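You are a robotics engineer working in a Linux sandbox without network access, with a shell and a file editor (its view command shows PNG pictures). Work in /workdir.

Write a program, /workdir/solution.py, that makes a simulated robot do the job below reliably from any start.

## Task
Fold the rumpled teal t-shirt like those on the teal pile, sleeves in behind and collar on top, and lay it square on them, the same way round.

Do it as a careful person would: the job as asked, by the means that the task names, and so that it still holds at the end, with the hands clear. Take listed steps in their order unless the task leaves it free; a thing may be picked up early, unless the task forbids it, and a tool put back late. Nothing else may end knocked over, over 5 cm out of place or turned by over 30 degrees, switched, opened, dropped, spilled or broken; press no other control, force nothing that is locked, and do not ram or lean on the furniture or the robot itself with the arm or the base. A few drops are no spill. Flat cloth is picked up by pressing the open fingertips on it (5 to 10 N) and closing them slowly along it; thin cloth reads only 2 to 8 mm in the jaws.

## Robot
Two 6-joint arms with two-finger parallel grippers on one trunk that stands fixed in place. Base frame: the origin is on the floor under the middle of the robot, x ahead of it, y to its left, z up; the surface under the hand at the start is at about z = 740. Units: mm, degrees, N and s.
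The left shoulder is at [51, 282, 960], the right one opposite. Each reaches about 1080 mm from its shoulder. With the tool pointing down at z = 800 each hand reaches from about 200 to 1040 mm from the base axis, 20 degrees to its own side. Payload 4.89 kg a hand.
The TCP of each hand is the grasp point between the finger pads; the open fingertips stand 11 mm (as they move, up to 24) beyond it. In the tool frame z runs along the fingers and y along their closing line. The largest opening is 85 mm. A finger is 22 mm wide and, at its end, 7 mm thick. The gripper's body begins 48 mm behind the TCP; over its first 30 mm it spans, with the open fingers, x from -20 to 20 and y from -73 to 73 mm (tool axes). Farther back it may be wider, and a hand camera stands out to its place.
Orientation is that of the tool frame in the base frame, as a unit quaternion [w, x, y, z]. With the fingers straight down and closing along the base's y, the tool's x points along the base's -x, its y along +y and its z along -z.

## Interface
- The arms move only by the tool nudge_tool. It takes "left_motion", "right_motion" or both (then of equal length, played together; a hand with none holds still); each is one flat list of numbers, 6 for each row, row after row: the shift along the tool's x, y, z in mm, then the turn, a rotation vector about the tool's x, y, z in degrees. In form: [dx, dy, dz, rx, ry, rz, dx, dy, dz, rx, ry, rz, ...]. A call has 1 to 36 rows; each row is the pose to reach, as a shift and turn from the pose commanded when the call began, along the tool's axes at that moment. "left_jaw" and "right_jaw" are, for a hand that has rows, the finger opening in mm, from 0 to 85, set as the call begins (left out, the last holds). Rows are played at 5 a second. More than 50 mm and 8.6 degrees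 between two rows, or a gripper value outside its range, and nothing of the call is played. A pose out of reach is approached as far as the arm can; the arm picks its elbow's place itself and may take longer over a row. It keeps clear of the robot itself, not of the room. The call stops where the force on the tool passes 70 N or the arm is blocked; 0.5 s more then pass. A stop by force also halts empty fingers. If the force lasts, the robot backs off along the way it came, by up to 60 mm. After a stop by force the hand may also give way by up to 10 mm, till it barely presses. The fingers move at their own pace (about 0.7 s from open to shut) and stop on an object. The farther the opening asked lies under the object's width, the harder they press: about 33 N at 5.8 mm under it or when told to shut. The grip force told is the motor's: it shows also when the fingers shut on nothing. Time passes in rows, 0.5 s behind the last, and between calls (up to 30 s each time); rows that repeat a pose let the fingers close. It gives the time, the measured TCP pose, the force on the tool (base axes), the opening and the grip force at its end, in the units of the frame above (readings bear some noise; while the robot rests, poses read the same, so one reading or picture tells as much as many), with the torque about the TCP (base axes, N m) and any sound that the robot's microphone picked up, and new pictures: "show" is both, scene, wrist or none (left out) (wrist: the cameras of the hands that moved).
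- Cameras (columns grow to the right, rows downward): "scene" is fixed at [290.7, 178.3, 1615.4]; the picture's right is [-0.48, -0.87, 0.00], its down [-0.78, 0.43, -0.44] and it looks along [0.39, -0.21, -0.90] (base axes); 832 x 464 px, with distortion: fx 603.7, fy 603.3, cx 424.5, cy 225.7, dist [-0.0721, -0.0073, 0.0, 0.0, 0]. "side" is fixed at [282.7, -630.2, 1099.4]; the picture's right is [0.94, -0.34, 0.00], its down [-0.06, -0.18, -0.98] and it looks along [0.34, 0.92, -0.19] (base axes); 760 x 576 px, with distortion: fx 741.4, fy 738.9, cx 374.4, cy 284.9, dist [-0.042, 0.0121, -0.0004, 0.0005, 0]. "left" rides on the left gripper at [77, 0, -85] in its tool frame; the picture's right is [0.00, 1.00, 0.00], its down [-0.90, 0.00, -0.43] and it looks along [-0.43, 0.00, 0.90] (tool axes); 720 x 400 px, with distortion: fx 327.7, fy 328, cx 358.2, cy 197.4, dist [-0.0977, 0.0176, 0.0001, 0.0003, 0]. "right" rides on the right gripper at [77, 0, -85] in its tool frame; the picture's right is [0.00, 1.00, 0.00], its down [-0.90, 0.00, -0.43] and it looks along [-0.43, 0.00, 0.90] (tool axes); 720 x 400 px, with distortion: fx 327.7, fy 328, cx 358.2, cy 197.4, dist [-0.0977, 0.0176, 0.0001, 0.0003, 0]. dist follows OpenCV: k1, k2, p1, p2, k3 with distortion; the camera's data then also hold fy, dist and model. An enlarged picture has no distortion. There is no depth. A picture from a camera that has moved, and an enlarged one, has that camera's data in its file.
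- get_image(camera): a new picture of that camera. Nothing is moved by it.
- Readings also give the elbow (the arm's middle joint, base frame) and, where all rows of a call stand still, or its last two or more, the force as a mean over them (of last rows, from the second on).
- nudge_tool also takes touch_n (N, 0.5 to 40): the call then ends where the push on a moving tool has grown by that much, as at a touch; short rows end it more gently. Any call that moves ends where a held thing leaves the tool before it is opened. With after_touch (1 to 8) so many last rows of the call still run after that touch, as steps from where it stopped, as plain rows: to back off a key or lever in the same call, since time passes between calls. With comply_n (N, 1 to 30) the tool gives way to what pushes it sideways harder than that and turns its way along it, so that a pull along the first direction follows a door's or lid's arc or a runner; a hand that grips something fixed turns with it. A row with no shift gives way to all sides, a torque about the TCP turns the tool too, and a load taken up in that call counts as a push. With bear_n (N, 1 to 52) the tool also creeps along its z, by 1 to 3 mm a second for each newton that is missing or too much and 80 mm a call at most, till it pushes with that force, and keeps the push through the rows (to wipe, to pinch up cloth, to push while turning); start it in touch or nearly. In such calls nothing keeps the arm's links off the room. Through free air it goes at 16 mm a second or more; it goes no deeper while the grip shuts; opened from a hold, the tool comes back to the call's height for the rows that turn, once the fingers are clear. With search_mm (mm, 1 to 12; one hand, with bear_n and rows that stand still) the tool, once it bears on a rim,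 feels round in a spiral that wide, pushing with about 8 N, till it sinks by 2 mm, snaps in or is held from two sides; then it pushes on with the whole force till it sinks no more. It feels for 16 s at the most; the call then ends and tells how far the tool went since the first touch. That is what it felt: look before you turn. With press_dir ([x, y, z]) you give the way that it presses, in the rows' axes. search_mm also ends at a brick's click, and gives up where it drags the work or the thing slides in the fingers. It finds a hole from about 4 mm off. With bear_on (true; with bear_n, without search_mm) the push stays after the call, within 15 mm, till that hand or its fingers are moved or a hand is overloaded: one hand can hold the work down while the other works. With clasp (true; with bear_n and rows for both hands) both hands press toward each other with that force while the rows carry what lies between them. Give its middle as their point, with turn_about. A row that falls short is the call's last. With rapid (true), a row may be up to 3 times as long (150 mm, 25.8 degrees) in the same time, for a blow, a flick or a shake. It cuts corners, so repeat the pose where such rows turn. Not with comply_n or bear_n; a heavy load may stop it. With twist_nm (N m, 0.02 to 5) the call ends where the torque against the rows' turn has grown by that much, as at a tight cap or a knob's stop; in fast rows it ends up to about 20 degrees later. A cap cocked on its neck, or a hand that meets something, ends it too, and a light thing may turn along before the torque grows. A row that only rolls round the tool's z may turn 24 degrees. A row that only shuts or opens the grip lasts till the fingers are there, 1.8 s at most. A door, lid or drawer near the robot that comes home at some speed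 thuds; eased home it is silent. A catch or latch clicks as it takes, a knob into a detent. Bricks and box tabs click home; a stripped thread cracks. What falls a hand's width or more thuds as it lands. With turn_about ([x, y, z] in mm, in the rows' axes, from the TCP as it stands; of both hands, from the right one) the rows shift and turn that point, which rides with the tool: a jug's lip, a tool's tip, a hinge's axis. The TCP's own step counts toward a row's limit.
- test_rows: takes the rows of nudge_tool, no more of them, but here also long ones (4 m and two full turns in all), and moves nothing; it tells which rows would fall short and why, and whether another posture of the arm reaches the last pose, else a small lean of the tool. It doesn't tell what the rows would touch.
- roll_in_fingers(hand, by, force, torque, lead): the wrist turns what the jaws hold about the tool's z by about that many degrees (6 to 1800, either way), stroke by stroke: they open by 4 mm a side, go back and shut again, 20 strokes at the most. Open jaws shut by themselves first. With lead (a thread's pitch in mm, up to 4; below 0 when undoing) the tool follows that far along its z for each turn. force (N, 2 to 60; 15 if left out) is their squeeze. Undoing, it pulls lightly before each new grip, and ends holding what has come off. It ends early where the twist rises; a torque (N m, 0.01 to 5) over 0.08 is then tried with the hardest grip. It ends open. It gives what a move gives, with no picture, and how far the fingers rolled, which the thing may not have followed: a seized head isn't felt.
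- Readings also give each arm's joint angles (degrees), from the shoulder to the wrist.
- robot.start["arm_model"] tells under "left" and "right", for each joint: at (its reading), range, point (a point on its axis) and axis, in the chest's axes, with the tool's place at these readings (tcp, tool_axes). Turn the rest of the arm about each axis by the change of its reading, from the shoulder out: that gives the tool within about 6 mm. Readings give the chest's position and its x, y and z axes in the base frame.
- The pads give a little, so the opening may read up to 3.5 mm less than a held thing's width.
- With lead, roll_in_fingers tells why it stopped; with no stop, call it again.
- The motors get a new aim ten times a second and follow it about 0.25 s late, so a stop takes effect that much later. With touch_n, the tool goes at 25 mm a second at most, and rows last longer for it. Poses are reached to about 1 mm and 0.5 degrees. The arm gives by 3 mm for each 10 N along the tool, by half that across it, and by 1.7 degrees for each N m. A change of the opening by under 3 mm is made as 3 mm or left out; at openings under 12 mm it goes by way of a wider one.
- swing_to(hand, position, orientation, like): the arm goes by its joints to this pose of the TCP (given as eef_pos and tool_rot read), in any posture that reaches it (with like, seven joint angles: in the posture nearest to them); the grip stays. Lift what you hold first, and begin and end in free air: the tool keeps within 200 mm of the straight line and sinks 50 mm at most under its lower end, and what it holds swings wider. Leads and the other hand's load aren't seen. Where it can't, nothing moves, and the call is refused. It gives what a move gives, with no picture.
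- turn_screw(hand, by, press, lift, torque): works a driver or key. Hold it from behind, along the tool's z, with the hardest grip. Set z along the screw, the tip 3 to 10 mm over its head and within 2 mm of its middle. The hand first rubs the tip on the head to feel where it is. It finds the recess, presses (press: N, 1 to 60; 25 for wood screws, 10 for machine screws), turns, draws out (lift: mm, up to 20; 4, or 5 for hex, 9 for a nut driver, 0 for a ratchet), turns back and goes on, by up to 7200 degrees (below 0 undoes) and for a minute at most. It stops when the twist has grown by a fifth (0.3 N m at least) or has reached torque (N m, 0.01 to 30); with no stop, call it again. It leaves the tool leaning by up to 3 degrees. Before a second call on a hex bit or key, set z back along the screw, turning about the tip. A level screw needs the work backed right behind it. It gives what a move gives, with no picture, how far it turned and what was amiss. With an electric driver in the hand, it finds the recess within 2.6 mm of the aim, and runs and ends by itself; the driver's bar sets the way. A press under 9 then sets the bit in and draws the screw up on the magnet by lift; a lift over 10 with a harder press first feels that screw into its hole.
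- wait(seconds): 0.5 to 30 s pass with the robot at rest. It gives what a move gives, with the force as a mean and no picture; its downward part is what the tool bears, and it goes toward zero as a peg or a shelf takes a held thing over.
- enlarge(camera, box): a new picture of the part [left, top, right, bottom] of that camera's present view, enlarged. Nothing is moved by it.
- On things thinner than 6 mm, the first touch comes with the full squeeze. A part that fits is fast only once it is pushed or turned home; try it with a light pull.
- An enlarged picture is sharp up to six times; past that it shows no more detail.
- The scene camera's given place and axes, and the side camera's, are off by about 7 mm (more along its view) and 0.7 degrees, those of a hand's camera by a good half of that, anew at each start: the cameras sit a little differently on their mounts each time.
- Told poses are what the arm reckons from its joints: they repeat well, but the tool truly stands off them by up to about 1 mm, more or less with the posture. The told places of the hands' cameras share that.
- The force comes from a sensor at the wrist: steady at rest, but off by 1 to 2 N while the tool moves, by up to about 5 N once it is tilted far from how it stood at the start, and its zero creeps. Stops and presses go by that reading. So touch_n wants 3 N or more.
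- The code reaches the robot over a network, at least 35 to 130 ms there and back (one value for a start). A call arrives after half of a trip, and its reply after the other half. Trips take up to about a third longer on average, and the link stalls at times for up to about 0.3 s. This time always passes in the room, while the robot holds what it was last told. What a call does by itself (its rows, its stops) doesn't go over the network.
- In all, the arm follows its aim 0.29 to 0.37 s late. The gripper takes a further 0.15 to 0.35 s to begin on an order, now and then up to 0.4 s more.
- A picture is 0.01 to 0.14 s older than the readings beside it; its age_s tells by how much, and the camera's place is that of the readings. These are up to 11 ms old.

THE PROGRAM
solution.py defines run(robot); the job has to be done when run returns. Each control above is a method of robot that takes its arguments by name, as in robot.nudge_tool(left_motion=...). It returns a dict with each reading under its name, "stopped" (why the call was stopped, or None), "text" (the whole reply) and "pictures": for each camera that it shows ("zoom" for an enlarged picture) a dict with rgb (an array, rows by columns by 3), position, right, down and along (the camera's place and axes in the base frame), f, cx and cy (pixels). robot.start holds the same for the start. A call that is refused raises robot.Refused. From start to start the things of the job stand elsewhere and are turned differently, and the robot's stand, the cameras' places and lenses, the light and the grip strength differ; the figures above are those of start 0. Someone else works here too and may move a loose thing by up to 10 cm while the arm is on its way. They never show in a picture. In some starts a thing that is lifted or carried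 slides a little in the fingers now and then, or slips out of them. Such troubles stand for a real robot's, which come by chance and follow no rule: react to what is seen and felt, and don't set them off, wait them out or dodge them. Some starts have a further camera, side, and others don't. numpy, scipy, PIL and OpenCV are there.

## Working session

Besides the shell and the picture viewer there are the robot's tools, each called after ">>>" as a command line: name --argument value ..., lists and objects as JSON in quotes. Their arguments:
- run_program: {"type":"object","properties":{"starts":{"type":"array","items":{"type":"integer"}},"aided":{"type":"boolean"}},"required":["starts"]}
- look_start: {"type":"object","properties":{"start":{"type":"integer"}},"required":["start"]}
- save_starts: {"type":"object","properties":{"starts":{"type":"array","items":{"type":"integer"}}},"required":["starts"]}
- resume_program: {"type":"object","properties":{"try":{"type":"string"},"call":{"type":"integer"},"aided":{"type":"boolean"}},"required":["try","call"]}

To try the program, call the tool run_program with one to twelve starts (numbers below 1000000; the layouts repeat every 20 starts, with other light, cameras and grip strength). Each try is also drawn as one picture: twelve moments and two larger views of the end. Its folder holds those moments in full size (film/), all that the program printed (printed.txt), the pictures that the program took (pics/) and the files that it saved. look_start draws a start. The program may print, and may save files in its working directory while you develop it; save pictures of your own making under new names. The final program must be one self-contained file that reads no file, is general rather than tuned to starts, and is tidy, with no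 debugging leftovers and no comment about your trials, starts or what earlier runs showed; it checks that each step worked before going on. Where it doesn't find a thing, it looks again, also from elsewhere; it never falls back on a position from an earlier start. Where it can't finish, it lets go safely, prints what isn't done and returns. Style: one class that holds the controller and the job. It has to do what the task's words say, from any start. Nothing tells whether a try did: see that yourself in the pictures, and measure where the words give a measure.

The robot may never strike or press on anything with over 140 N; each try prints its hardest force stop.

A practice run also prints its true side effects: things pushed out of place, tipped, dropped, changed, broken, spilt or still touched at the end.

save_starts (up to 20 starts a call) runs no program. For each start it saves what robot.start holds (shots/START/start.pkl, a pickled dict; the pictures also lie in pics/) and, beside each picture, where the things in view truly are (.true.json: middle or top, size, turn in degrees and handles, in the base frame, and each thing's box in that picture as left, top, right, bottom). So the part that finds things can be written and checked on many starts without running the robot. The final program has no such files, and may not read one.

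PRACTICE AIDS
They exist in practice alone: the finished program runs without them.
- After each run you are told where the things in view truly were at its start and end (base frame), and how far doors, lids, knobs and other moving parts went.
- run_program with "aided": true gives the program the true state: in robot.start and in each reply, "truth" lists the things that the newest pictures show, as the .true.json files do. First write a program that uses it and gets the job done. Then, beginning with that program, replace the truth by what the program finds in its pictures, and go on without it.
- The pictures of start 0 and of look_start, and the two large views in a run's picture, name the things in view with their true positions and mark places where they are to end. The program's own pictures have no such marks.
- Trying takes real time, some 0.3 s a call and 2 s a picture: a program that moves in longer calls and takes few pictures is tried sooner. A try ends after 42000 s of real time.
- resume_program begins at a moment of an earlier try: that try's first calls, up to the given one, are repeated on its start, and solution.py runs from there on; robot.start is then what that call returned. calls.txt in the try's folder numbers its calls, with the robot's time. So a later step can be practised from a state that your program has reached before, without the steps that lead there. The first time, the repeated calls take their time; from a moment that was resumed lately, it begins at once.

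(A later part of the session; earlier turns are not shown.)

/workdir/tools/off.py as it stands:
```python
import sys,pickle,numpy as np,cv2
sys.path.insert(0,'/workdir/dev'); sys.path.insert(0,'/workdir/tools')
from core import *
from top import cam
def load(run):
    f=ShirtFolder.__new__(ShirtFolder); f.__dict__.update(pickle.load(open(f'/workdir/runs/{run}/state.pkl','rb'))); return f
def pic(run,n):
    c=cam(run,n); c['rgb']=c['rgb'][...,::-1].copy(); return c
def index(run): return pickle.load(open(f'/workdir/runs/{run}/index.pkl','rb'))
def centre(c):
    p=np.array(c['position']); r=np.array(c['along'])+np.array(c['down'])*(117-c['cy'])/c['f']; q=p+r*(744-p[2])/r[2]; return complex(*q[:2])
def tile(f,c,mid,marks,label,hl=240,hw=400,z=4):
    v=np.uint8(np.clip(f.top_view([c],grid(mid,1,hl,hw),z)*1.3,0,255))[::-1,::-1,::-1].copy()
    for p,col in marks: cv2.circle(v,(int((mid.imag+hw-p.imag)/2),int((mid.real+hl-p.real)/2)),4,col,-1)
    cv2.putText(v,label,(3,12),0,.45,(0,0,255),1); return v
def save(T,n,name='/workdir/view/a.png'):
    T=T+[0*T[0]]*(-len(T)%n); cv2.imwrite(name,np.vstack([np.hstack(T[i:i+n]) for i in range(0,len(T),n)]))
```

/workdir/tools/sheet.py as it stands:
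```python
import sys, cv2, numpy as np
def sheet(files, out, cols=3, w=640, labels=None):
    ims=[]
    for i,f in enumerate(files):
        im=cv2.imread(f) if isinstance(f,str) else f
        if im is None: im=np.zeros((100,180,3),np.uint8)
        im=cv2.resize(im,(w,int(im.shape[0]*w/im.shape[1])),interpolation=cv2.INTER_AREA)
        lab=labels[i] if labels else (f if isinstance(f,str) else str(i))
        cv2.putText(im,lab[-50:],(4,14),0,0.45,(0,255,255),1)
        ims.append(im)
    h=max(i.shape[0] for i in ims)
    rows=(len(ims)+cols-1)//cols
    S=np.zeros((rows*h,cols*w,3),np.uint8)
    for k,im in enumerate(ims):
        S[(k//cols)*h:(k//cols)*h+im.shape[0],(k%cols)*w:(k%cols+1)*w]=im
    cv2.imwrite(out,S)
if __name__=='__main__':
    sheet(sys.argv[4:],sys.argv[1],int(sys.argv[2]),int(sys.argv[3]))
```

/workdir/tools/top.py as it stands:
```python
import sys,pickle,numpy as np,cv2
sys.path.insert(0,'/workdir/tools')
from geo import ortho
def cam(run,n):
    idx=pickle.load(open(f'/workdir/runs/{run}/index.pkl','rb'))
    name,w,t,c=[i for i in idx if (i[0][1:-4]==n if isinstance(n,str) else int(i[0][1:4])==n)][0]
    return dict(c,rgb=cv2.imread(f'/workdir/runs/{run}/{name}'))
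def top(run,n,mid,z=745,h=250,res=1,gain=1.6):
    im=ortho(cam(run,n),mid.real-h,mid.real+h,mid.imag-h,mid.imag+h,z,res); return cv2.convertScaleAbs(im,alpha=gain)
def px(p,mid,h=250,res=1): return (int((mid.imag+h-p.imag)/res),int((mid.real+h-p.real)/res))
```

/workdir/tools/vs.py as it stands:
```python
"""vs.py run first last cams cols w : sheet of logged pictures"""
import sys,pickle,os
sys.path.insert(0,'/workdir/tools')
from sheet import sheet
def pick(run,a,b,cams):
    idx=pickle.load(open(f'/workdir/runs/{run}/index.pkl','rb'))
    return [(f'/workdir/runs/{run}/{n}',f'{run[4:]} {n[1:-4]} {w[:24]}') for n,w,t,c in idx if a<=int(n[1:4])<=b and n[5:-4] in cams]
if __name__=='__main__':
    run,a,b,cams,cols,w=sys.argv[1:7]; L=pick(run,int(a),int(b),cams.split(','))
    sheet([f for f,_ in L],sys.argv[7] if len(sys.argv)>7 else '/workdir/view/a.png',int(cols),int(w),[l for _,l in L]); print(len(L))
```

>>> run_program --starts '[140,141,142,143,144,145,146,147,148,150,154,156]' --aided true

```text
start 140: the program ran to its end; ended at 202 s after 126 calls; force stops 0; side effects: none; picture: runs/013_start140/film.png
truly, at the start (base frame, mm): teal t-shirt middle [675.0, -2.0, 779.0], its own corners (two of the hem, then the upper outer ends) [[587.0, 97.0, 742.0], [644.0, 37.0, 742.0], [631.0, -55.0, 741.0], [664.0, 143.0, 741.0]], the middle of its top edge [776.0, -69.0, 742.0], 14% lying open; folded teal t-shirt middle [650.0, 386.0, 769.0], turned -89.0 degrees; folded teal t-shirt middle [656.0, 378.0, 749.0], turned -91.0 degrees; yellow cloth middle [528.0, -504.0, 762.0], its own corners [[473.0, -500.0, 741.0], [504.0, -613.0, 741.0], [477.0, -513.0, 794.0], [563.0, -360.0, 741.0]], 26% lying open
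truly, at the end (base frame, mm): teal t-shirt middle [627.0, 385.0, 793.0], its own corners (two of the hem, then the upper outer ends) [[695.0, 360.0, 784.0], [743.0, 299.0, 788.0], [706.0, 445.0, 789.0], [667.0, 316.0, 780.0]], the middle of its top edge [820.0, 389.0, 781.0], 27% lying open; yellow cloth middle [528.0, -503.0, 762.0], its own corners [[473.0, -500.0, 741.0], [504.0, -613.0, 741.0], [477.0, -513.0, 794.0], [559.0, -359.0, 741.0]], 26% lying open
The shirt lies folded on the pile.
heap tail T794 T731 hem T482 down half T394 L361 pile A w8.5/7.0 off(13+4j)/0/0.97 t200 end 202 6763

start 141: the program ran to its end; ended at 230 s after 147 calls; force stops 0; side effects: none; picture: runs/013_start141/film.png
truly, at the start (base frame, mm): teal t-shirt middle [564.0, 389.0, 779.0], its own corners (two of the hem, then the upper outer ends) [[443.0, 443.0, 742.0], [519.0, 412.0, 742.0], [546.0, 322.0, 741.0], [494.0, 517.0, 741.0]], the middle of its top edge [684.0, 370.0, 742.0], 14% lying open; yellow cloth middle [478.0, -154.0, 762.0], its own corners [[423.0, -150.0, 741.0], [454.0, -263.0, 741.0], [427.0, -163.0, 794.0], [513.0, -9.0, 741.0]], 26% lying open; orange remover bottle middle [680.0, -120.0, 790.0], turned -90.0 degrees; folded teal t-shirt middle [600.0, 736.0, 769.0], turned -89.0 degrees; green tape roll middle [612.0, -155.0, 749.0], turned -90.0 degrees; folded teal t-shirt middle [606.0, 728.0, 749.0], turned -91.0 degrees; red dust blower middle [600.0, -245.0, 800.0], turned -90.0 degrees
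truly, at the end (base frame, mm): teal t-shirt middle [587.0, 733.0, 796.0], its own corners (two of the hem, then the upper outer ends) [[675.0, 741.0, 785.0], [648.0, 641.0, 791.0], [597.0, 657.0, 787.0], [638.0, 682.0, 780.0]], the middle of its top edge [773.0, 753.0, 781.0], 28% lying open; red dust blower middle [600.0, -245.0, 800.0], turned -90.0 degrees; folded teal t-shirt middle [596.0, 733.0, 769.0], turned -87.0 degrees
The shirt lies folded on the pile.
heap tail T810 T739 hem T491 down half T384 slide-240 L340 pile B w6.9/6.9 off(1+0j)/-2/0.92 t212 slide236 end 230 6728

start 142: the program ran to its end; ended at 89 s after 63 calls; force stops 0; side effects: none; picture: runs/013_start142/film.png
truly, at the start (base frame, mm): teal t-shirt middle [393.0, -30.0, 779.0], its own corners (two of the hem, then the upper outer ends) [[285.0, 47.0, 742.0], [354.0, 2.0, 742.0], [362.0, -92.0, 741.0], [350.0, 109.0, 741.0]], the middle of its top edge [506.0, -72.0, 742.0], 14% lying open; folded teal t-shirt middle [450.0, 386.0, 769.0], turned -89.0 degrees; folded teal t-shirt middle [456.0, 378.0, 749.0], turned -91.0 degrees; orange remover bottle middle [530.0, -470.0, 790.0], turned -90.0 degrees
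truly, at the end (base frame, mm): teal t-shirt middle [393.0, -30.0, 779.0], its own corners (two of the hem, then the upper outer ends) [[285.0, 47.0, 742.0], [354.0, 2.0, 742.0], [362.0, -92.0, 741.0], [350.0, 109.0, 741.0]], the middle of its top edge [506.0, -72.0, 742.0], 14% lying open; folded teal t-shirt middle [450.0, 386.0, 769.0], turned -89.0 degrees; orange remover bottle middle [530.0, -470.0, 790.0], turned -90.0 degrees; folded teal t-shirt middle [456.0, 378.0, 749.0], turned -91.0 degrees; yellow cloth middle [328.0, -504.0, 762.0], its own corners [[273.0, -500.0, 741.0], [304.0, -613.0, 741.0], [277.0, -513.0, 794.0], [363.0, -359.0, 741.0]], 26% lying open; red dust blower middle [450.0, -595.0, 800.0], turned -90.0 degrees; green tape roll middle [462.0, -505.0, 749.0], turned -90.0 degrees; blue spray bottle middle [530.0, -600.0, 799.0], turned -90.0 degrees
Setback: the shirt and the pile were not both found
Setback: the shirt and the pile were not both found
Setback: the shirt and the pile were not both found
Setback: the shirt and the pile were not both found
Setback: the shirt and the pile were not both found
Not done: the shirt and the pile were not both found
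!the shirt and the pile were  !the shirt and the pile were  end 89 399

start 143: the program ran to its end; ended at 366 s after 233 calls; force stops 0; side effects: shirt is still touched; picture: runs/013_start143/film.png
truly, at the start (base frame, mm): teal t-shirt middle [743.0, 203.0, 779.0], its own corners (two of the hem, then the upper outer ends) [[617.0, 242.0, 742.0], [696.0, 220.0, 742.0], [733.0, 134.0, 741.0], [659.0, 321.0, 741.0]], the middle of its top edge [864.0, 198.0, 742.0], 14% lying open; folded teal t-shirt middle [750.0, 586.0, 769.0], turned -89.0 degrees; folded teal t-shirt middle [756.0, 578.0, 749.0], turned -91.0 degrees; yellow cloth middle [628.0, -304.0, 762.0], its own corners [[573.0, -300.0, 741.0], [604.0, -413.0, 741.0], [577.0, -314.0, 794.0], [663.0, -160.0, 741.0]], 26% lying open
truly, at the end (base frame, mm): teal t-shirt middle [747.0, 145.0, 751.0], its own corners (two of the hem, then the upper outer ends) [[583.0, 372.0, 782.0], [494.0, 14.0, 726.0], [852.0, -107.0, 741.0], [914.0, 324.0, 741.0]], the middle of its top edge [977.0, 132.0, 742.0], 61% lying open; orange remover bottle middle [830.0, -270.0, 790.0], turned -90.0 degrees; green tape roll middle [762.0, -305.0, 749.0], turned -90.0 degrees; blue spray bottle middle [830.0, -400.0, 799.0], turned -90.0 degrees; red dust blower middle [750.0, -395.0, 800.0], turned -90.0 degrees; yellow cloth middle [628.0, -304.0, 762.0], its own corners [[573.0, -300.0, 741.0], [604.0, -413.0, 741.0], [577.0, -313.0, 794.0], [662.0, -159.0, 741.0]], 26% lying open; folded teal t-shirt middle [750.0, 584.0, 769.0], turned -89.0 degrees; folded teal t-shirt middle [755.0, 592.0, 749.0], turned -92.0 degrees; leaflet middle [1069.0, -460.0, 873.0], turned -90.0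 degrees
Setback: it sticks out
time up 366
heap tail T798 T711 hem T458 down half T436 slide-155 L338 pile A w6.5/7.8 off(-6+34j)/4/0.89 t215 faults:sticks slide156 !it sticks out frompile tail T616 T566 T602 hem T417 down half end 366 10225

start 144: the program ran to its end; ended at 190 s after 126 calls; force stops 0; side effects: none; picture: runs/013_start144/film.png
truly, at the start (base frame, mm): teal t-shirt middle [526.0, 4.0, 779.0], its own corners (two of the hem, then the upper outer ends) [[439.0, 105.0, 742.0], [495.0, 44.0, 742.0], [480.0, -48.0, 741.0], [518.0, 149.0, 741.0]], the middle of its top edge [626.0, -65.0, 742.0], 14% lying open; folded teal t-shirt middle [550.0, 386.0, 769.0], turned -89.0 degrees; folded teal t-shirt middle [556.0, 378.0, 749.0], turned -91.0 degrees; orange remover bottle middle [630.0, -470.0, 790.0], turned -90.0 degrees; green tape roll middle [562.0, -505.0, 749.0], turned -90.0 degrees; yellow cloth middle [428.0, -504.0, 762.0], its own corners [[373.0, -500.0, 741.0], [404.0, -613.0, 741.0], [377.0, -513.0, 794.0], [463.0, -359.0, 741.0]], 26% lying open
truly, at the end (base frame, mm): teal t-shirt middle [539.0, 378.0, 795.0], its own corners (two of the hem, then the upper outer ends) [[651.0, 394.0, 781.0], [621.0, 300.0, 804.0], [554.0, 316.0, 800.0], [569.0, 318.0, 780.0]], the middle of its top edge [721.0, 395.0, 781.0], 27% lying open; yellow cloth middle [428.0, -504.0, 762.0], its own corners [[373.0, -500.0, 741.0], [404.0, -613.0, 741.0], [377.0, -513.0, 794.0], [463.0, -359.0, 741.0]], 26% lying open; red dust blower middle [550.0, -595.0, 800.0], turned -90.0 degrees; folded teal t-shirt middle [550.0, 386.0, 769.0], turned -89.0 degrees; folded teal t-shirt middle [556.0, 378.0,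 749.0], turned -91.0 degrees; green tape roll middle [562.0, -505.0, 749.0], turned -90.0 degrees
The shirt lies folded on the pile.
heap tail T802 T707 hem T492 down half T357 L363 pile B w8.4/7.8 off(14-1j)/-2/0.95 t188 end 190 6867

start 145: the program ran to its end; ended at 202 s after 126 calls; force stops 0; side effects: none; picture: runs/013_start145/film.png
truly, at the start (base frame, mm): teal t-shirt middle [593.0, -7.0, 779.0], its own corners (two of the hem, then the upper outer ends) [[461.0, 0.0, 742.0], [543.0, -2.0, 742.0], [600.0, -76.0, 741.0], [482.0, 87.0, 741.0]], the middle of its top edge [712.0, 17.0, 742.0], 14% lying open; orange remover bottle middle [730.0, -470.0, 790.0], turned -90.0 degrees; folded teal t-shirt middle [650.0, 386.0, 769.0], turned -89.0 degrees; green tape roll middle [662.0, -505.0, 749.0], turned -90.0 degrees; yellow cloth middle [528.0, -504.0, 762.0], its own corners [[473.0, -500.0, 741.0], [504.0, -613.0, 741.0], [477.0, -513.0, 794.0], [563.0, -360.0, 741.0]], 26% lying open; folded teal t-shirt middle [656.0, 378.0, 749.0], turned -91.0 degrees; red dust blower middle [650.0, -595.0, 800.0], turned -90.0 degrees; blue spray bottle middle [730.0, -600.0, 799.0], turned -90.0 degrees
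truly, at the end (base frame, mm): teal t-shirt middle [618.0, 386.0, 794.0], its own corners (two of the hem, then the upper outer ends) [[712.0, 378.0, 786.0], [701.0, 281.0, 799.0], [681.0, 427.0, 805.0], [636.0, 319.0, 780.0]], the middle of its top edge [803.0, 403.0, 781.0], 27% lying open; yellow cloth middle [528.0, -504.0, 762.0], its own corners [[473.0, -500.0, 741.0], [504.0, -613.0, 741.0], [477.0, -513.0, 794.0], [563.0, -360.0, 741.0]], 26% lying open
The shirt lies folded on the pile.
heap tail T826 T726 hem T455 down half T392 L353 pile C w6.8/6.5 off(3+11j)/2/0.89 t200 end 202 6700

start 146: the program ran to its end; ended at 241 s after 148 calls; force stops 0; side effects: none; picture: runs/013_start146/film.png
truly, at the start (base frame, mm): teal t-shirt middle [604.0, 124.0, 779.0], its own corners (two of the hem, then the upper outer ends) [[478.0, 164.0, 742.0], [557.0, 142.0, 742.0], [593.0, 56.0, 741.0], [521.0, 243.0, 741.0]], the middle of its top edge [725.0, 118.0, 742.0], 14% lying open; yellow cloth middle [578.0, -354.0, 762.0], its own corners [[523.0, -350.0, 741.0], [554.0, -463.0, 741.0], [527.0, -364.0, 794.0], [613.0, -210.0, 741.0]], 26% lying open; folded teal t-shirt middle [700.0, 536.0, 769.0], turned -89.0 degrees; folded teal t-shirt middle [706.0, 528.0, 749.0], turned -91.0 degrees; orange remover bottle middle [780.0, -320.0, 790.0], turned -90.0 degrees; green tape roll middle [712.0, -355.0, 749.0], turned -90.0 degrees
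truly, at the end (base frame, mm): teal t-shirt middle [674.0, 526.0, 794.0], its own corners (two of the hem, then the upper outer ends) [[746.0, 570.0, 785.0], [769.0, 476.0, 788.0], [775.0, 574.0, 790.0], [699.0, 469.0, 780.0]], the middle of its top edge [850.0, 567.0, 781.0], 28% lying open; yellow cloth middle [578.0, -353.0, 762.0], its own corners [[523.0, -350.0, 741.0], [554.0, -463.0, 741.0], [527.0, -363.0, 794.0], [609.0, -209.0, 741.0]], 26% lying open
The shirt lies folded on the pile.
heap tail T815 T740 hem T484 down half T408 slide-75 L371 pile A w8.0/7.0 off(7+17j)/6/0.90 t222 slide68 end 240 6932

start 147: the program ran to its end; ended at 200 s after 131 calls; force stops 0; side effects: none; picture: runs/013_start147/film.png
truly, at the start (base frame, mm): teal t-shirt middle [582.0, -16.0, 779.0], its own corners (two of the hem, then the upper outer ends) [[453.0, 16.0, 742.0], [534.0, -1.0, 742.0], [575.0, -85.0, 741.0], [491.0, 97.0, 741.0]], the middle of its top edge [703.0, -14.0, 742.0], 14% lying open; folded teal t-shirt middle [650.0, 386.0, 769.0], turned -89.0 degrees; folded teal t-shirt middle [656.0, 378.0, 749.0], turned -91.0 degrees; yellow cloth middle [528.0, -504.0, 762.0], its own corners [[473.0, -500.0, 741.0], [504.0, -613.0, 741.0], [477.0, -513.0, 794.0], [563.0, -360.0, 741.0]], 26% lying open; orange remover bottle middle [730.0, -470.0, 790.0], turned -90.0 degrees; green tape roll middle [662.0, -505.0, 749.0], turned -90.0 degrees; red dust blower middle [650.0, -595.0, 800.0], turned -90.0 degrees
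truly, at the end (base frame, mm): teal t-shirt middle [641.0, 384.0, 791.0], its own corners (two of the hem, then the upper outer ends) [[784.0, 427.0, 781.0], [747.0, 364.0, 785.0], [723.0, 431.0, 795.0], [659.0, 316.0, 780.0]], the middle of its top edge [822.0, 397.0, 781.0], 28% lying open; yellow cloth middle [528.0, -504.0, 762.0], its own corners [[473.0, -500.0, 741.0], [504.0, -613.0, 741.0], [477.0, -513.0, 794.0], [561.0, -359.0, 741.0]], 26% lying open
The shirt lies folded on the pile.
heap tail T817 T741 hem T465 down half T341 L344 pile B w6.7/6.7 off(9+8j)/-0/0.95 t198 end 200 7016

start 148: the program ran to its end; ended at 191 s after 127 calls; force stops 0; side effects: none; picture: runs/013_start148/film.png
truly, at the start (base frame, mm): teal t-shirt middle [603.0, -21.0, 779.0], its own corners (two of the hem, then the upper outer ends) [[510.0, 73.0, 742.0], [570.0, 16.0, 742.0], [561.0, -77.0, 741.0], [585.0, 123.0, 741.0]], the middle of its top edge [708.0, -83.0, 742.0], 14% lying open; folded teal t-shirt middle [650.0, 386.0, 769.0], turned -89.0 degrees; folded teal t-shirt middle [656.0, 378.0, 749.0], turned -91.0 degrees; yellow cloth middle [528.0, -504.0, 762.0], its own corners [[473.0, -500.0, 741.0], [504.0, -613.0, 741.0], [477.0, -513.0, 794.0], [563.0, -360.0, 741.0]], 26% lying open; orange remover bottle middle [730.0, -470.0, 790.0], turned -90.0 degrees; green tape roll middle [662.0, -505.0, 749.0], turned -90.0 degrees; red dust blower middle [650.0, -595.0, 800.0], turned -90.0 degrees
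truly, at the end (base frame, mm): teal t-shirt middle [615.0, 381.0, 794.0], its own corners (two of the hem, then the upper outer ends) [[706.0, 371.0, 781.0], [706.0, 313.0, 785.0], [672.0, 428.0, 793.0], [632.0, 314.0, 780.0]], the middle of its top edge [806.0, 403.0, 781.0], 27% lying open; yellow cloth middle [528.0, -504.0, 762.0], its own corners [[473.0, -500.0, 741.0], [504.0, -613.0, 741.0], [477.0, -513.0, 794.0], [563.0, -360.0, 741.0]], 26% lying open
The shirt lies folded on the pile.
heap tail T801 T730 hem T480 down half T391 L366 pile C w8.8/10.1 off(8+15j)/2/0.89 t189 end 190 6252

start 150: the program ran to its end; ended at 198 s after 130 calls; force stops 0; side effects: none; picture: runs/013_start150/film.png
truly, at the start (base frame, mm): teal t-shirt middle [718.0, -35.0, 779.0], its own corners (two of the hem, then the upper outer ends) [[596.0, 17.0, 742.0], [673.0, -13.0, 742.0], [700.0, -102.0, 741.0], [646.0, 91.0, 741.0]], the middle of its top edge [838.0, -52.0, 742.0], 14% lying open; folded teal t-shirt middle [800.0, 386.0, 769.0], turned -89.0 degrees; folded teal t-shirt middle [806.0, 378.0, 749.0], turned -91.0 degrees
truly, at the end (base frame, mm): teal t-shirt middle [780.0, 389.0, 793.0], its own corners (two of the hem, then the upper outer ends) [[849.0, 413.0, 784.0], [845.0, 350.0, 789.0], [859.0, 448.0, 788.0], [851.0, 323.0, 780.0]], the middle of its top edge [961.0, 403.0, 787.0], 28% lying open
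The shirt lies folded on the pile.
heap tail T793 T737 hem T481 down half T437 L374 pile A w7.1/7.7 off(18+12j)/2/0.92 t196 end 198 6625

start 154: the program ran to its end; ended at 293 s after 195 calls; force stops 0; side effects: none; picture: runs/013_start154/film.png
truly, at the start (base frame, mm): teal t-shirt middle [712.0, 30.0, 779.0], its own corners (two of the hem, then the upper outer ends) [[599.0, 99.0, 742.0], [670.0, 58.0, 742.0], [684.0, -34.0, 741.0], [659.0, 165.0, 741.0]], the middle of its top edge [828.0, -5.0, 742.0], 14% lying open; folded teal t-shirt middle [800.0, 436.0, 769.0], turned -89.0 degrees; folded teal t-shirt middle [806.0, 428.0, 749.0], turned -91.0 degrees; yellow cloth middle [678.0, -454.0, 762.0], its own corners [[623.0, -450.0, 741.0], [654.0, -563.0, 741.0], [627.0, -464.0, 794.0], [713.0, -310.0, 741.0]], 26% lying open; orange remover bottle middle [880.0, -420.0, 790.0], turned -90.0 degrees; green tape roll middle [812.0, -455.0, 749.0], turned -90.0 degrees; red dust blower middle [800.0, -545.0, 800.0], turned -90.0 degrees
truly, at the end (base frame, mm): teal t-shirt middle [775.0, 433.0, 794.0], its own corners (two of the hem, then the upper outer ends) [[842.0, 469.0, 786.0], [864.0, 356.0, 797.0], [866.0, 482.0, 800.0], [811.0, 393.0, 780.0]], the middle of its top edge [925.0, 440.0, 781.0], 29% lying open
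Setback: stopped in row 1 (right hand): the held thing left the tool; the commanded pose is now the measured one
The shirt lies folded on the pile.
heap tail T800 T702 hem !stopped in row 1 (right hand tail T771 T709 hem T461 down half T394 slide-50 L373 pile B w8.1/6.7 off(13+2j)/0/0.93 t276 slide47 end 293 8133

start 156: the program ran to its end; ended at 337 s after 226 calls; force stops 0; side effects: shirt is still touched; picture: runs/013_start156/film.png
truly, at the start (base frame, mm): teal t-shirt middle [631.0, 42.0, 779.0], its own corners (two of the hem, then the upper outer ends) [[500.0, 66.0, 742.0], [582.0, 54.0, 742.0], [628.0, -28.0, 741.0], [533.0, 149.0, 741.0]], the middle of its top edge [751.0, 51.0, 742.0], 14% lying open; folded teal t-shirt middle [700.0, 436.0, 769.0], turned -89.0 degrees; folded teal t-shirt middle [706.0, 428.0, 749.0], turned -91.0 degrees; yellow cloth middle [578.0, -454.0, 762.0], its own corners [[523.0, -450.0, 741.0], [554.0, -563.0, 741.0], [527.0, -463.0, 794.0], [613.0, -309.0, 741.0]], 26% lying open
truly, at the end (base frame, mm): teal t-shirt middle [943.0, -73.0, 767.0], its own corners (two of the hem, then the upper outer ends) [[849.0, 116.0, 741.0], [996.0, 197.0, 751.0], [871.0, -91.0, 741.0], [905.0, -314.0, 747.0]], the middle of its top edge [1030.0, -239.0, 831.0], 23% lying open; orange remover bottle middle [780.0, -420.0, 790.0], turned -90.0 degrees; green tape roll middle [712.0, -455.0, 749.0], turned -90.0 degrees; folded teal t-shirt middle [706.0, 428.0, 749.0], turned -91.0 degrees; folded teal t-shirt middle [700.0, 436.0, 769.0], turned -89.0 degrees; leaflet middle [1019.0, -610.0, 873.0], turned -90.0 degrees
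Setback: its print is creased or hidden; it lies askew; it sticks out
time up 337
heap tail T811 T743 hem T485 down half T414 L365 pile C w8.4/9.3 off(-0+42j)/10/0.76 t185 faults:print,lies,sticks !its print is creased or hidd frompile tail T696 T608 T681 tail T729 end 337 10352
```

```bash
cd /workdir; python3 tools/ends.py 013; python3 tools/finals.py '013_*'
```

```text
140   hang L 103,-130,503 R -139,-170,504 hem 57,-161,91 104,-150,468 sl 29,-153,423 36,-132,33 neck 182,-135,379 mid -14,-142,336 cor 207,-126,454 207,-126,454 -191,-99,150 -164,-170,498
140 O  165,-124 160,133 -184,102 -171,-128 neck 174,-2 hem 48,-27 95,-90 sl 62,57 19,-71 top 837.0 length 361
141   hang L 118,-128,499 R -109,-172,499 hem 109,-186,105 77,-161,470 sl 32,-160,445 75,-122,20 neck 203,-151,359 mid 18,-144,328 cor 225,-121,429 -131,-73,138 -118,-190,455 207,-188,292
141 O  170,-124 173,139 -120,142 -150,-121 neck 181,8 hem 84,1 52,-96 sl 2,-77 45,-55 top 847.0 length 341
143   hang L 108,-128,501 R -129,-169,501 hem -80,-168,41 -103,-207,246 sl 77,-172,318 25,-99,21 neck 168,-141,356 mid -46,-143,306 cor 181,-110,435 -200,-89,178 -220,-144,151 173,-176,286
143 O  139,-125 147,144 -203,136 -159,-130 neck 156,27 hem -94,-56 -81,54 sl 66,59 19,-57 top 846.0 length 339
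144   hang L 113,-129,504 R -124,-172,504 hem 107,-197,128 98,-145,465 sl 31,-155,444 37,-152,23 neck 189,-147,359 mid 8,-148,337 cor 201,-121,430 -151,-104,171 -122,-193,434 203,-155,293
144 O  152,-137 180,124 -153,106 -165,-126 neck 174,6 hem 104,7 72,-86 sl 5,-68 20,-67 top 852.0 length 364
145   hang L 103,-125,502 R -137,-173,520 hem 70,-182,106 54,-145,471 sl 46,-171,325 -3,-117,27 neck 154,-144,357 mid -27,-145,334 cor 183,-133,431 -185,-85,170 -148,-194,458 165,-162,287
145 O  140,-137 145,134 -176,139 -170,-127 neck 157,14 hem 66,-9 52,-105 sl 36,41 -12,-66 top 836.0 length 354
146   hang L 74,-132,503 R -146,-175,502 hem 75,-175,139 79,-158,425 sl 90,-188,328 27,-159,22 neck 156,-132,339 mid -10,-155,333 cor 182,-154,274 164,-81,412 -178,-138,224 -155,-207,431
146 O  167,-90 142,135 -179,131 -181,-118 neck 154,31 hem 50,39 71,-57 sl 79,41 0,-62 top 837.0 length 372
147   hang L 142,-125,502 R -111,-169,504 hem 149,-183,165 125,-157,398 sl 101,-177,322 26,-146,20 neck 192,-148,359 mid 13,-145,336 cor 217,-145,433 217,-145,433 -145,-123,172 -137,-182,420
147 O  175,130 -145,139 -164,-120 159,-129 neck 175,12 hem 138,42 100,-20 sl 77,47 11,-67 top 832.0 length 345
148   hang L 93,-124,501 R -142,-169,518 hem 71,-180,108 70,-157,444 sl 40,-163,327 2,-122,21 neck 167,-136,353 mid -24,-140,334 cor 193,-123,428 -189,-88,161 -170,-160,511 171,-152,288
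148 O  153,-118 143,135 -188,109 -167,-131 neck 161,18 hem 61,-13 61,-71 sl 27,44 -13,-70 top 845.0 length 367
150   hang L 68,-127,502 R -149,-171,503 hem 83,-157,133 57,-154,412 sl 82,-163,317 62,-96,22 neck 173,-152,354 mid -5,-143,330 cor 172,-188,289 202,-125,439 -144,-91,152 -176,-171,497
150 O  194,-50 166,144 -190,105 -181,-127 neck 164,11 hem 53,24 47,-39 sl 64,58 52,-66 top 843.0 length 374
154   hang L 90,-129,501 R -125,-169,498 hem 99,-180,130 112,-148,454 sl 113,-193,327 65,-152,36 neck 193,-130,372 mid 20,-147,335 cor 210,-146,297 196,-69,450 -134,-93,174 -140,-170,494
154 O  129,-121 150,142 -180,149 -170,-129 neck 134,5 hem 53,38 70,-76 sl 77,49 18,-37 top 834.0 length 373
156   hang L 83,-125,502 R -146,-168,515 hem 62,-185,130 88,-161,408 sl 80,-167,325 -7,-151,23 neck 159,-133,338 mid -26,-146,335 cor 174,-153,266 183,-106,405 -193,-91,162 -164,-191,456
156 O  150,-118 164,114 -193,153 -179,-116 neck 153,36 hem 43,31 88,-34 sl 76,52 -25,-57 top 839.0 length 366
```

View /workdir/view/a.png

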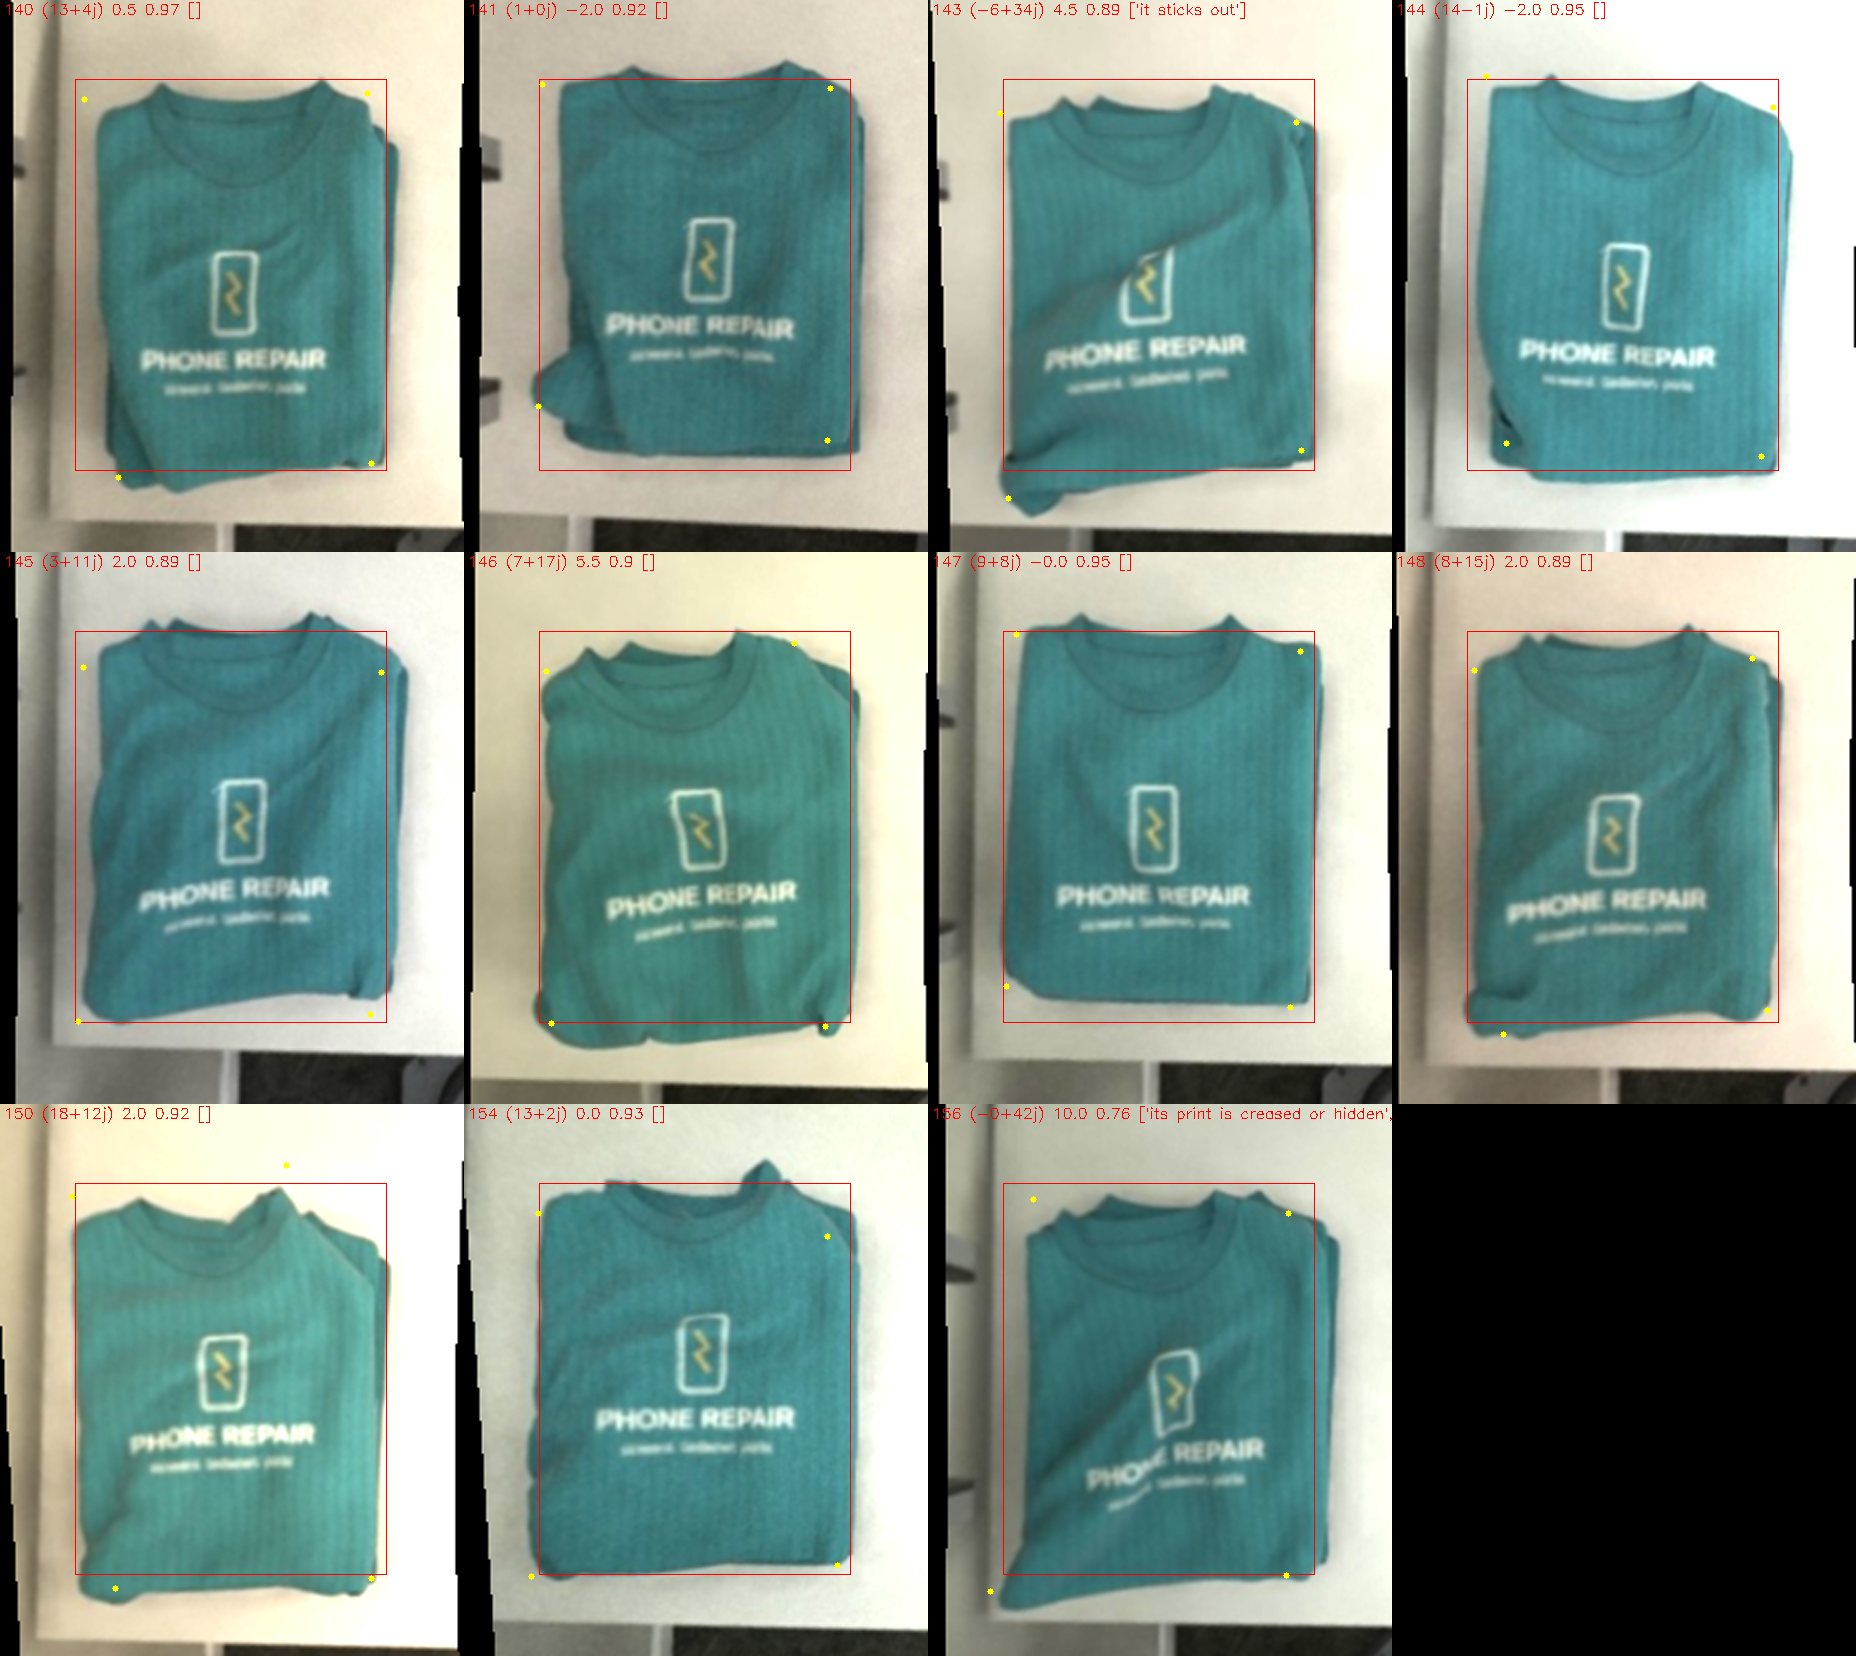

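```bash
cd /workdir; python3 tools/vs.py 013_start142 0 6 left,right 4 480; cat tools/off.py
```

```text
12
import sys,pickle,numpy as np,cv2
sys.path.insert(0,'/workdir/dev'); sys.path.insert(0,'/workdir/tools')
from core import *
from top import cam
def load(run):
    f=ShirtFolder.__new__(ShirtFolder); f.__dict__.update(pickle.load(open(f'/workdir/runs/{run}/state.pkl','rb'))); return f
def pic(run,n):
    c=cam(run,n); c['rgb']=c['rgb'][...,::-1].copy(); return c
def index(run): return pickle.load(open(f'/workdir/runs/{run}/index.pkl','rb'))
def centre(c):
    p=np.array(c['position']); r=np.array(c['along'])+np.array(c['down'])*(117-c['cy'])/c['f']; q=p+r*(744-p[2])/r[2]; return complex(*q[:2])
def tile(f,c,mid,marks,label,hl=240,hw=400,z=4):
    v=np.uint8(np.clip(f.top_view([c],grid(mid,1,hl,hw),z)*1.3,0,255))[::-1,::-1,::-1].copy()
    for p,col in marks: cv2.circle(v,(int((mid.imag+hw-p.imag)/2),int((mid.real+hl-p.real)/2)),4,col,-1)
    cv2.putText(v,label,(3,12),0,.45,(0,0,255),1); return v
def save(T,n,name='/workdir/view/a.png'):
    T=T+[0*T[0]]*(-len(T)%n); cv2.imwrite(name,np.vstack([np.hstack(T[i:i+n]) for i in range(0,len(T),n)]))
```

View /workdir/view/a.png

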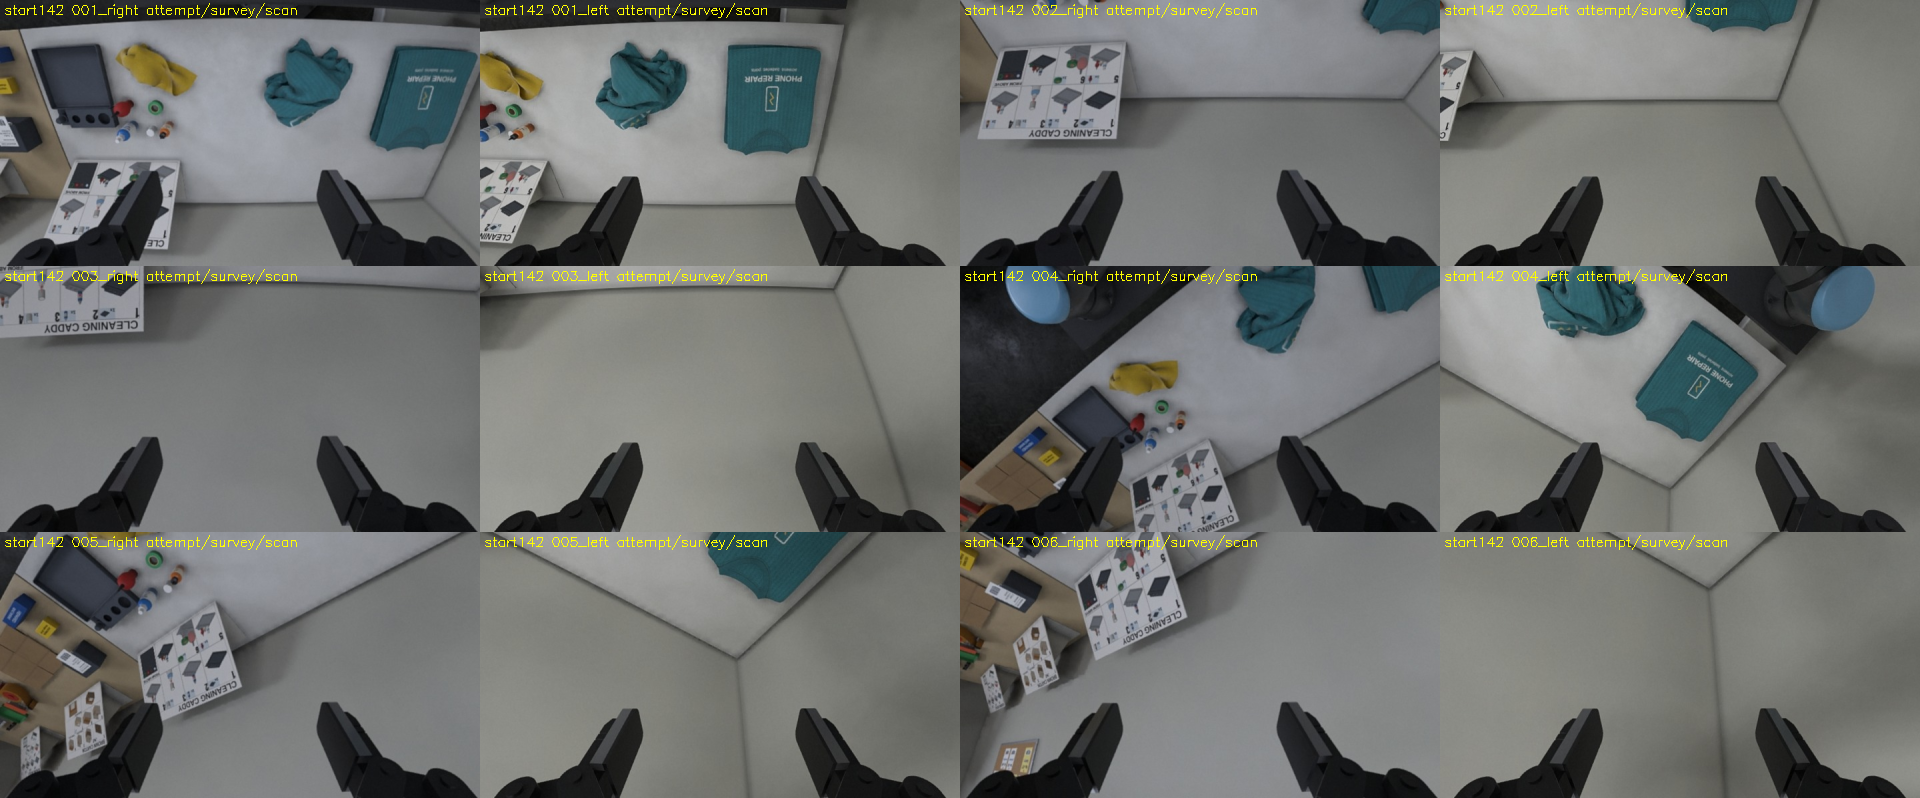

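```bash
cd /workdir; cat > tools/colours.py <<'E'
import glob,cv2,numpy as np,sys
rows=[]
for d in sorted(glob.glob('runs/0*')):
    for h in ('left','right'):
        f=glob.glob(f'{d}/v001_{h}.jpg')
        if not f: continue
        v=cv2.GaussianBlur(cv2.imread(f[0])[:234,:,::-1],(0,0),.7).astype(float)+4; r,g,b=np.moveaxis(v,2,0)
        m=cv2.erode(np.uint8((g>1.35*r)&(b>1.2*r)&(b<1.35*g)&(g>30)),np.ones((5,5)))>0
        grey=(v.max(2)<1.25*v.min(2))&(g>np.percentile(g,50))
        if m.sum()<500: print(d,h,'none'); continue
        W=np.median(v[grey],0)
        rows.append((d[5:],h,*np.percentile(b[m]/g[m],(1,50,99)),*np.percentile(g[m]/r[m],(1,50)),W[2]/W[1],W[0]/W[1],W[1]))
rows.sort(key=lambda x:x[3])
for x in rows[:6]+rows[-10:]: print(x[0],x[1],*['%.2f'%y for y in x[2:]])
A=np.array([x[2:] for x in rows]); print(len(A),'b/g',A[:,1].mean(),A[:,1].std(),'balanced',(A[:,1]/A[:,5]).mean(),(A[:,1]/A[:,5]).std(),(A[:,1]/A[:,5]).min(),(A[:,1]/A[:,5]).max(),'g/r',A[:,4].min(),A[:,4].max())
E
python3 tools/colours.py
```

```text
013_start146 right 0.88 0.92 1.06 1.39 1.68 0.86 1.04 199.00
011_start107 left 0.88 0.92 0.97 1.44 1.66 0.90 0.99 149.00
009_start62 left 0.89 0.93 0.96 1.46 1.70 0.87 1.07 156.00
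013_start146 left 0.88 0.93 0.96 1.50 1.77 0.87 1.02 203.00
009_start60 right 0.89 0.93 0.97 1.46 1.59 0.96 1.05 76.00
013_start150 left 0.88 0.93 0.97 1.50 1.69 0.87 1.07 190.00
010_start84 left 1.01 1.05 1.11 1.54 1.89 0.97 0.97 143.00
012_start120 right 1.03 1.06 1.11 1.59 1.75 0.98 0.99 179.00
008_start9 right 1.02 1.06 1.11 1.59 1.82 0.97 0.97 153.00
012_start126 right 1.02 1.07 1.23 1.38 1.73 0.96 0.99 103.00
011_start110 right 1.02 1.07 1.13 1.54 1.82 0.94 0.99 85.00
010_start90 right 1.04 1.08 1.14 1.61 1.89 0.94 0.93 109.00
008_start9 left 1.03 1.08 1.14 1.62 1.95 0.96 0.96 168.00
012_start120 left 1.04 1.08 1.14 1.62 1.92 0.95 0.98 116.00
013_start142 left 1.04 1.08 1.12 1.55 1.88 0.99 0.99 156.00
013_start142 right 1.10 1.13 1.18 1.60 1.82 1.04 0.99 152.00
144 b/g 0.9959993992226627 0.035315596868926324 balanced 1.0984128688025458 0.03001052235438335 0.9674830496748305 1.1521531100478468 g/r 1.5555555555555556 1.98
```

```bash
cd /workdir; cat > tools/colours2.py <<'E'
import glob,cv2,numpy as np,sys
T=[];Cp=[]
for d in sorted(glob.glob('runs/0*')):
    for h in ('left','right','scene'):
        f=sorted(glob.glob(f'{d}/v*_{h}.jpg'))
        if not f: continue
        te=[];ca=[]
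        for n in f[:1]+f[5:40:4]:
            im=cv2.imread(n)[...,::-1]; im=im if h=='scene' else im[:234]
            v=cv2.GaussianBlur(im,(0,0),.7).astype(float)+4; r,g,b=np.moveaxis(v,2,0)
            m=cv2.erode(np.uint8((g>1.15*r)&(b>1.2*r)&(g>20)),np.ones((5,5)))>0
            te.append(v[m])
        v=np.concatenate(te); r,g,b=v.T; q=b/g; med=np.median(q); a=v[q<med+.1]; c=v[(q>med+.16)&(q<med+.4)]
        ix=lambda v:v[:,1]**2/v[:,0]/v[:,2]
        T.append((d[5:],h,*np.percentile(ix(a),(.5,2,50)),med,np.percentile(a[:,1]/a[:,0],1)))
        if len(c)>1500: Cp.append((d[5:],h,*np.percentile(ix(c),(50,90,99)),np.median(c[:,2]/c[:,1]),np.median(c[:,1]/c[:,0]),med))
T.sort(key=lambda x:x[4]); Cp.sort(key=lambda x:-x[2])
for x in T[:10]+T[-2:]: print('teal',x[0],x[1],*['%.2f'%y for y in x[2:]])
for x in Cp[:10]+Cp[-2:]: print('cap',x[0],x[1],*['%.2f'%y for y in x[2:]])
print(len(T),len(Cp),'cap b/g',np.percentile([x[5] for x in Cp],(0,5,50,100)),'scene b/g',np.percentile([x[5] for x in T if x[1]=='scene'],(0,5,50,95,100)))
E
python3 tools/colours2.py
```

```text
teal 008_start2 scene 1.10 1.12 1.20 1.11 1.21
teal 008_start0 scene 1.10 1.12 1.26 1.05 1.18
teal 012_start126 scene 1.09 1.13 1.27 1.17 1.27
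teal 008_start19 scene 1.13 1.16 1.37 1.07 1.24
teal 008_start16 scene 1.12 1.13 1.56 0.97 1.18
teal 013_start142 right 1.15 1.26 1.60 1.13 1.29
teal 012_start126 left 1.33 1.39 1.62 1.02 1.38
teal 008_start17 right 1.31 1.34 1.63 0.97 1.28
teal 008_start10 right 1.31 1.36 1.63 0.96 1.30
teal 010_start85 scene 1.22 1.29 1.63 0.99 1.28
teal 009_start74 left 1.51 1.60 1.92 1.01 1.54
teal 009_start74 scene 1.20 1.24 1.93 0.99 1.30
cap 011_start106 scene 1.28 1.31 1.33 1.17 1.50 1.00
cap 008_start7 scene 1.27 1.29 1.31 1.17 1.48 1.00
cap 013_start147 scene 1.25 1.27 1.31 1.18 1.47 1.01
cap 013_start140 scene 1.25 1.27 1.30 1.13 1.42 0.97
cap 012_start124 scene 1.24 1.27 1.31 1.19 1.48 1.02
cap 010_start86 scene 1.24 1.28 1.33 1.17 1.45 1.00
cap 011_start102 scene 1.23 1.25 1.28 1.16 1.43 1.00
cap 012_start130 scene 1.22 1.24 1.27 1.18 1.44 1.01
cap 011_start108 scene 1.22 1.24 1.27 1.15 1.40 0.98
cap 013_start145 scene 1.22 1.25 1.29 1.23 1.50 1.06
cap 010_start84 scene 1.19 1.22 1.26 1.19 1.42 1.03
cap 012_start122 scene 1.19 1.23 1.27 1.23 1.47 1.06
216 13 cap b/g [1.13461538 1.14331984 1.17647059 1.25454545] scene b/g [0.91304348 0.93728878 1.         1.08042483 1.17006803]
```

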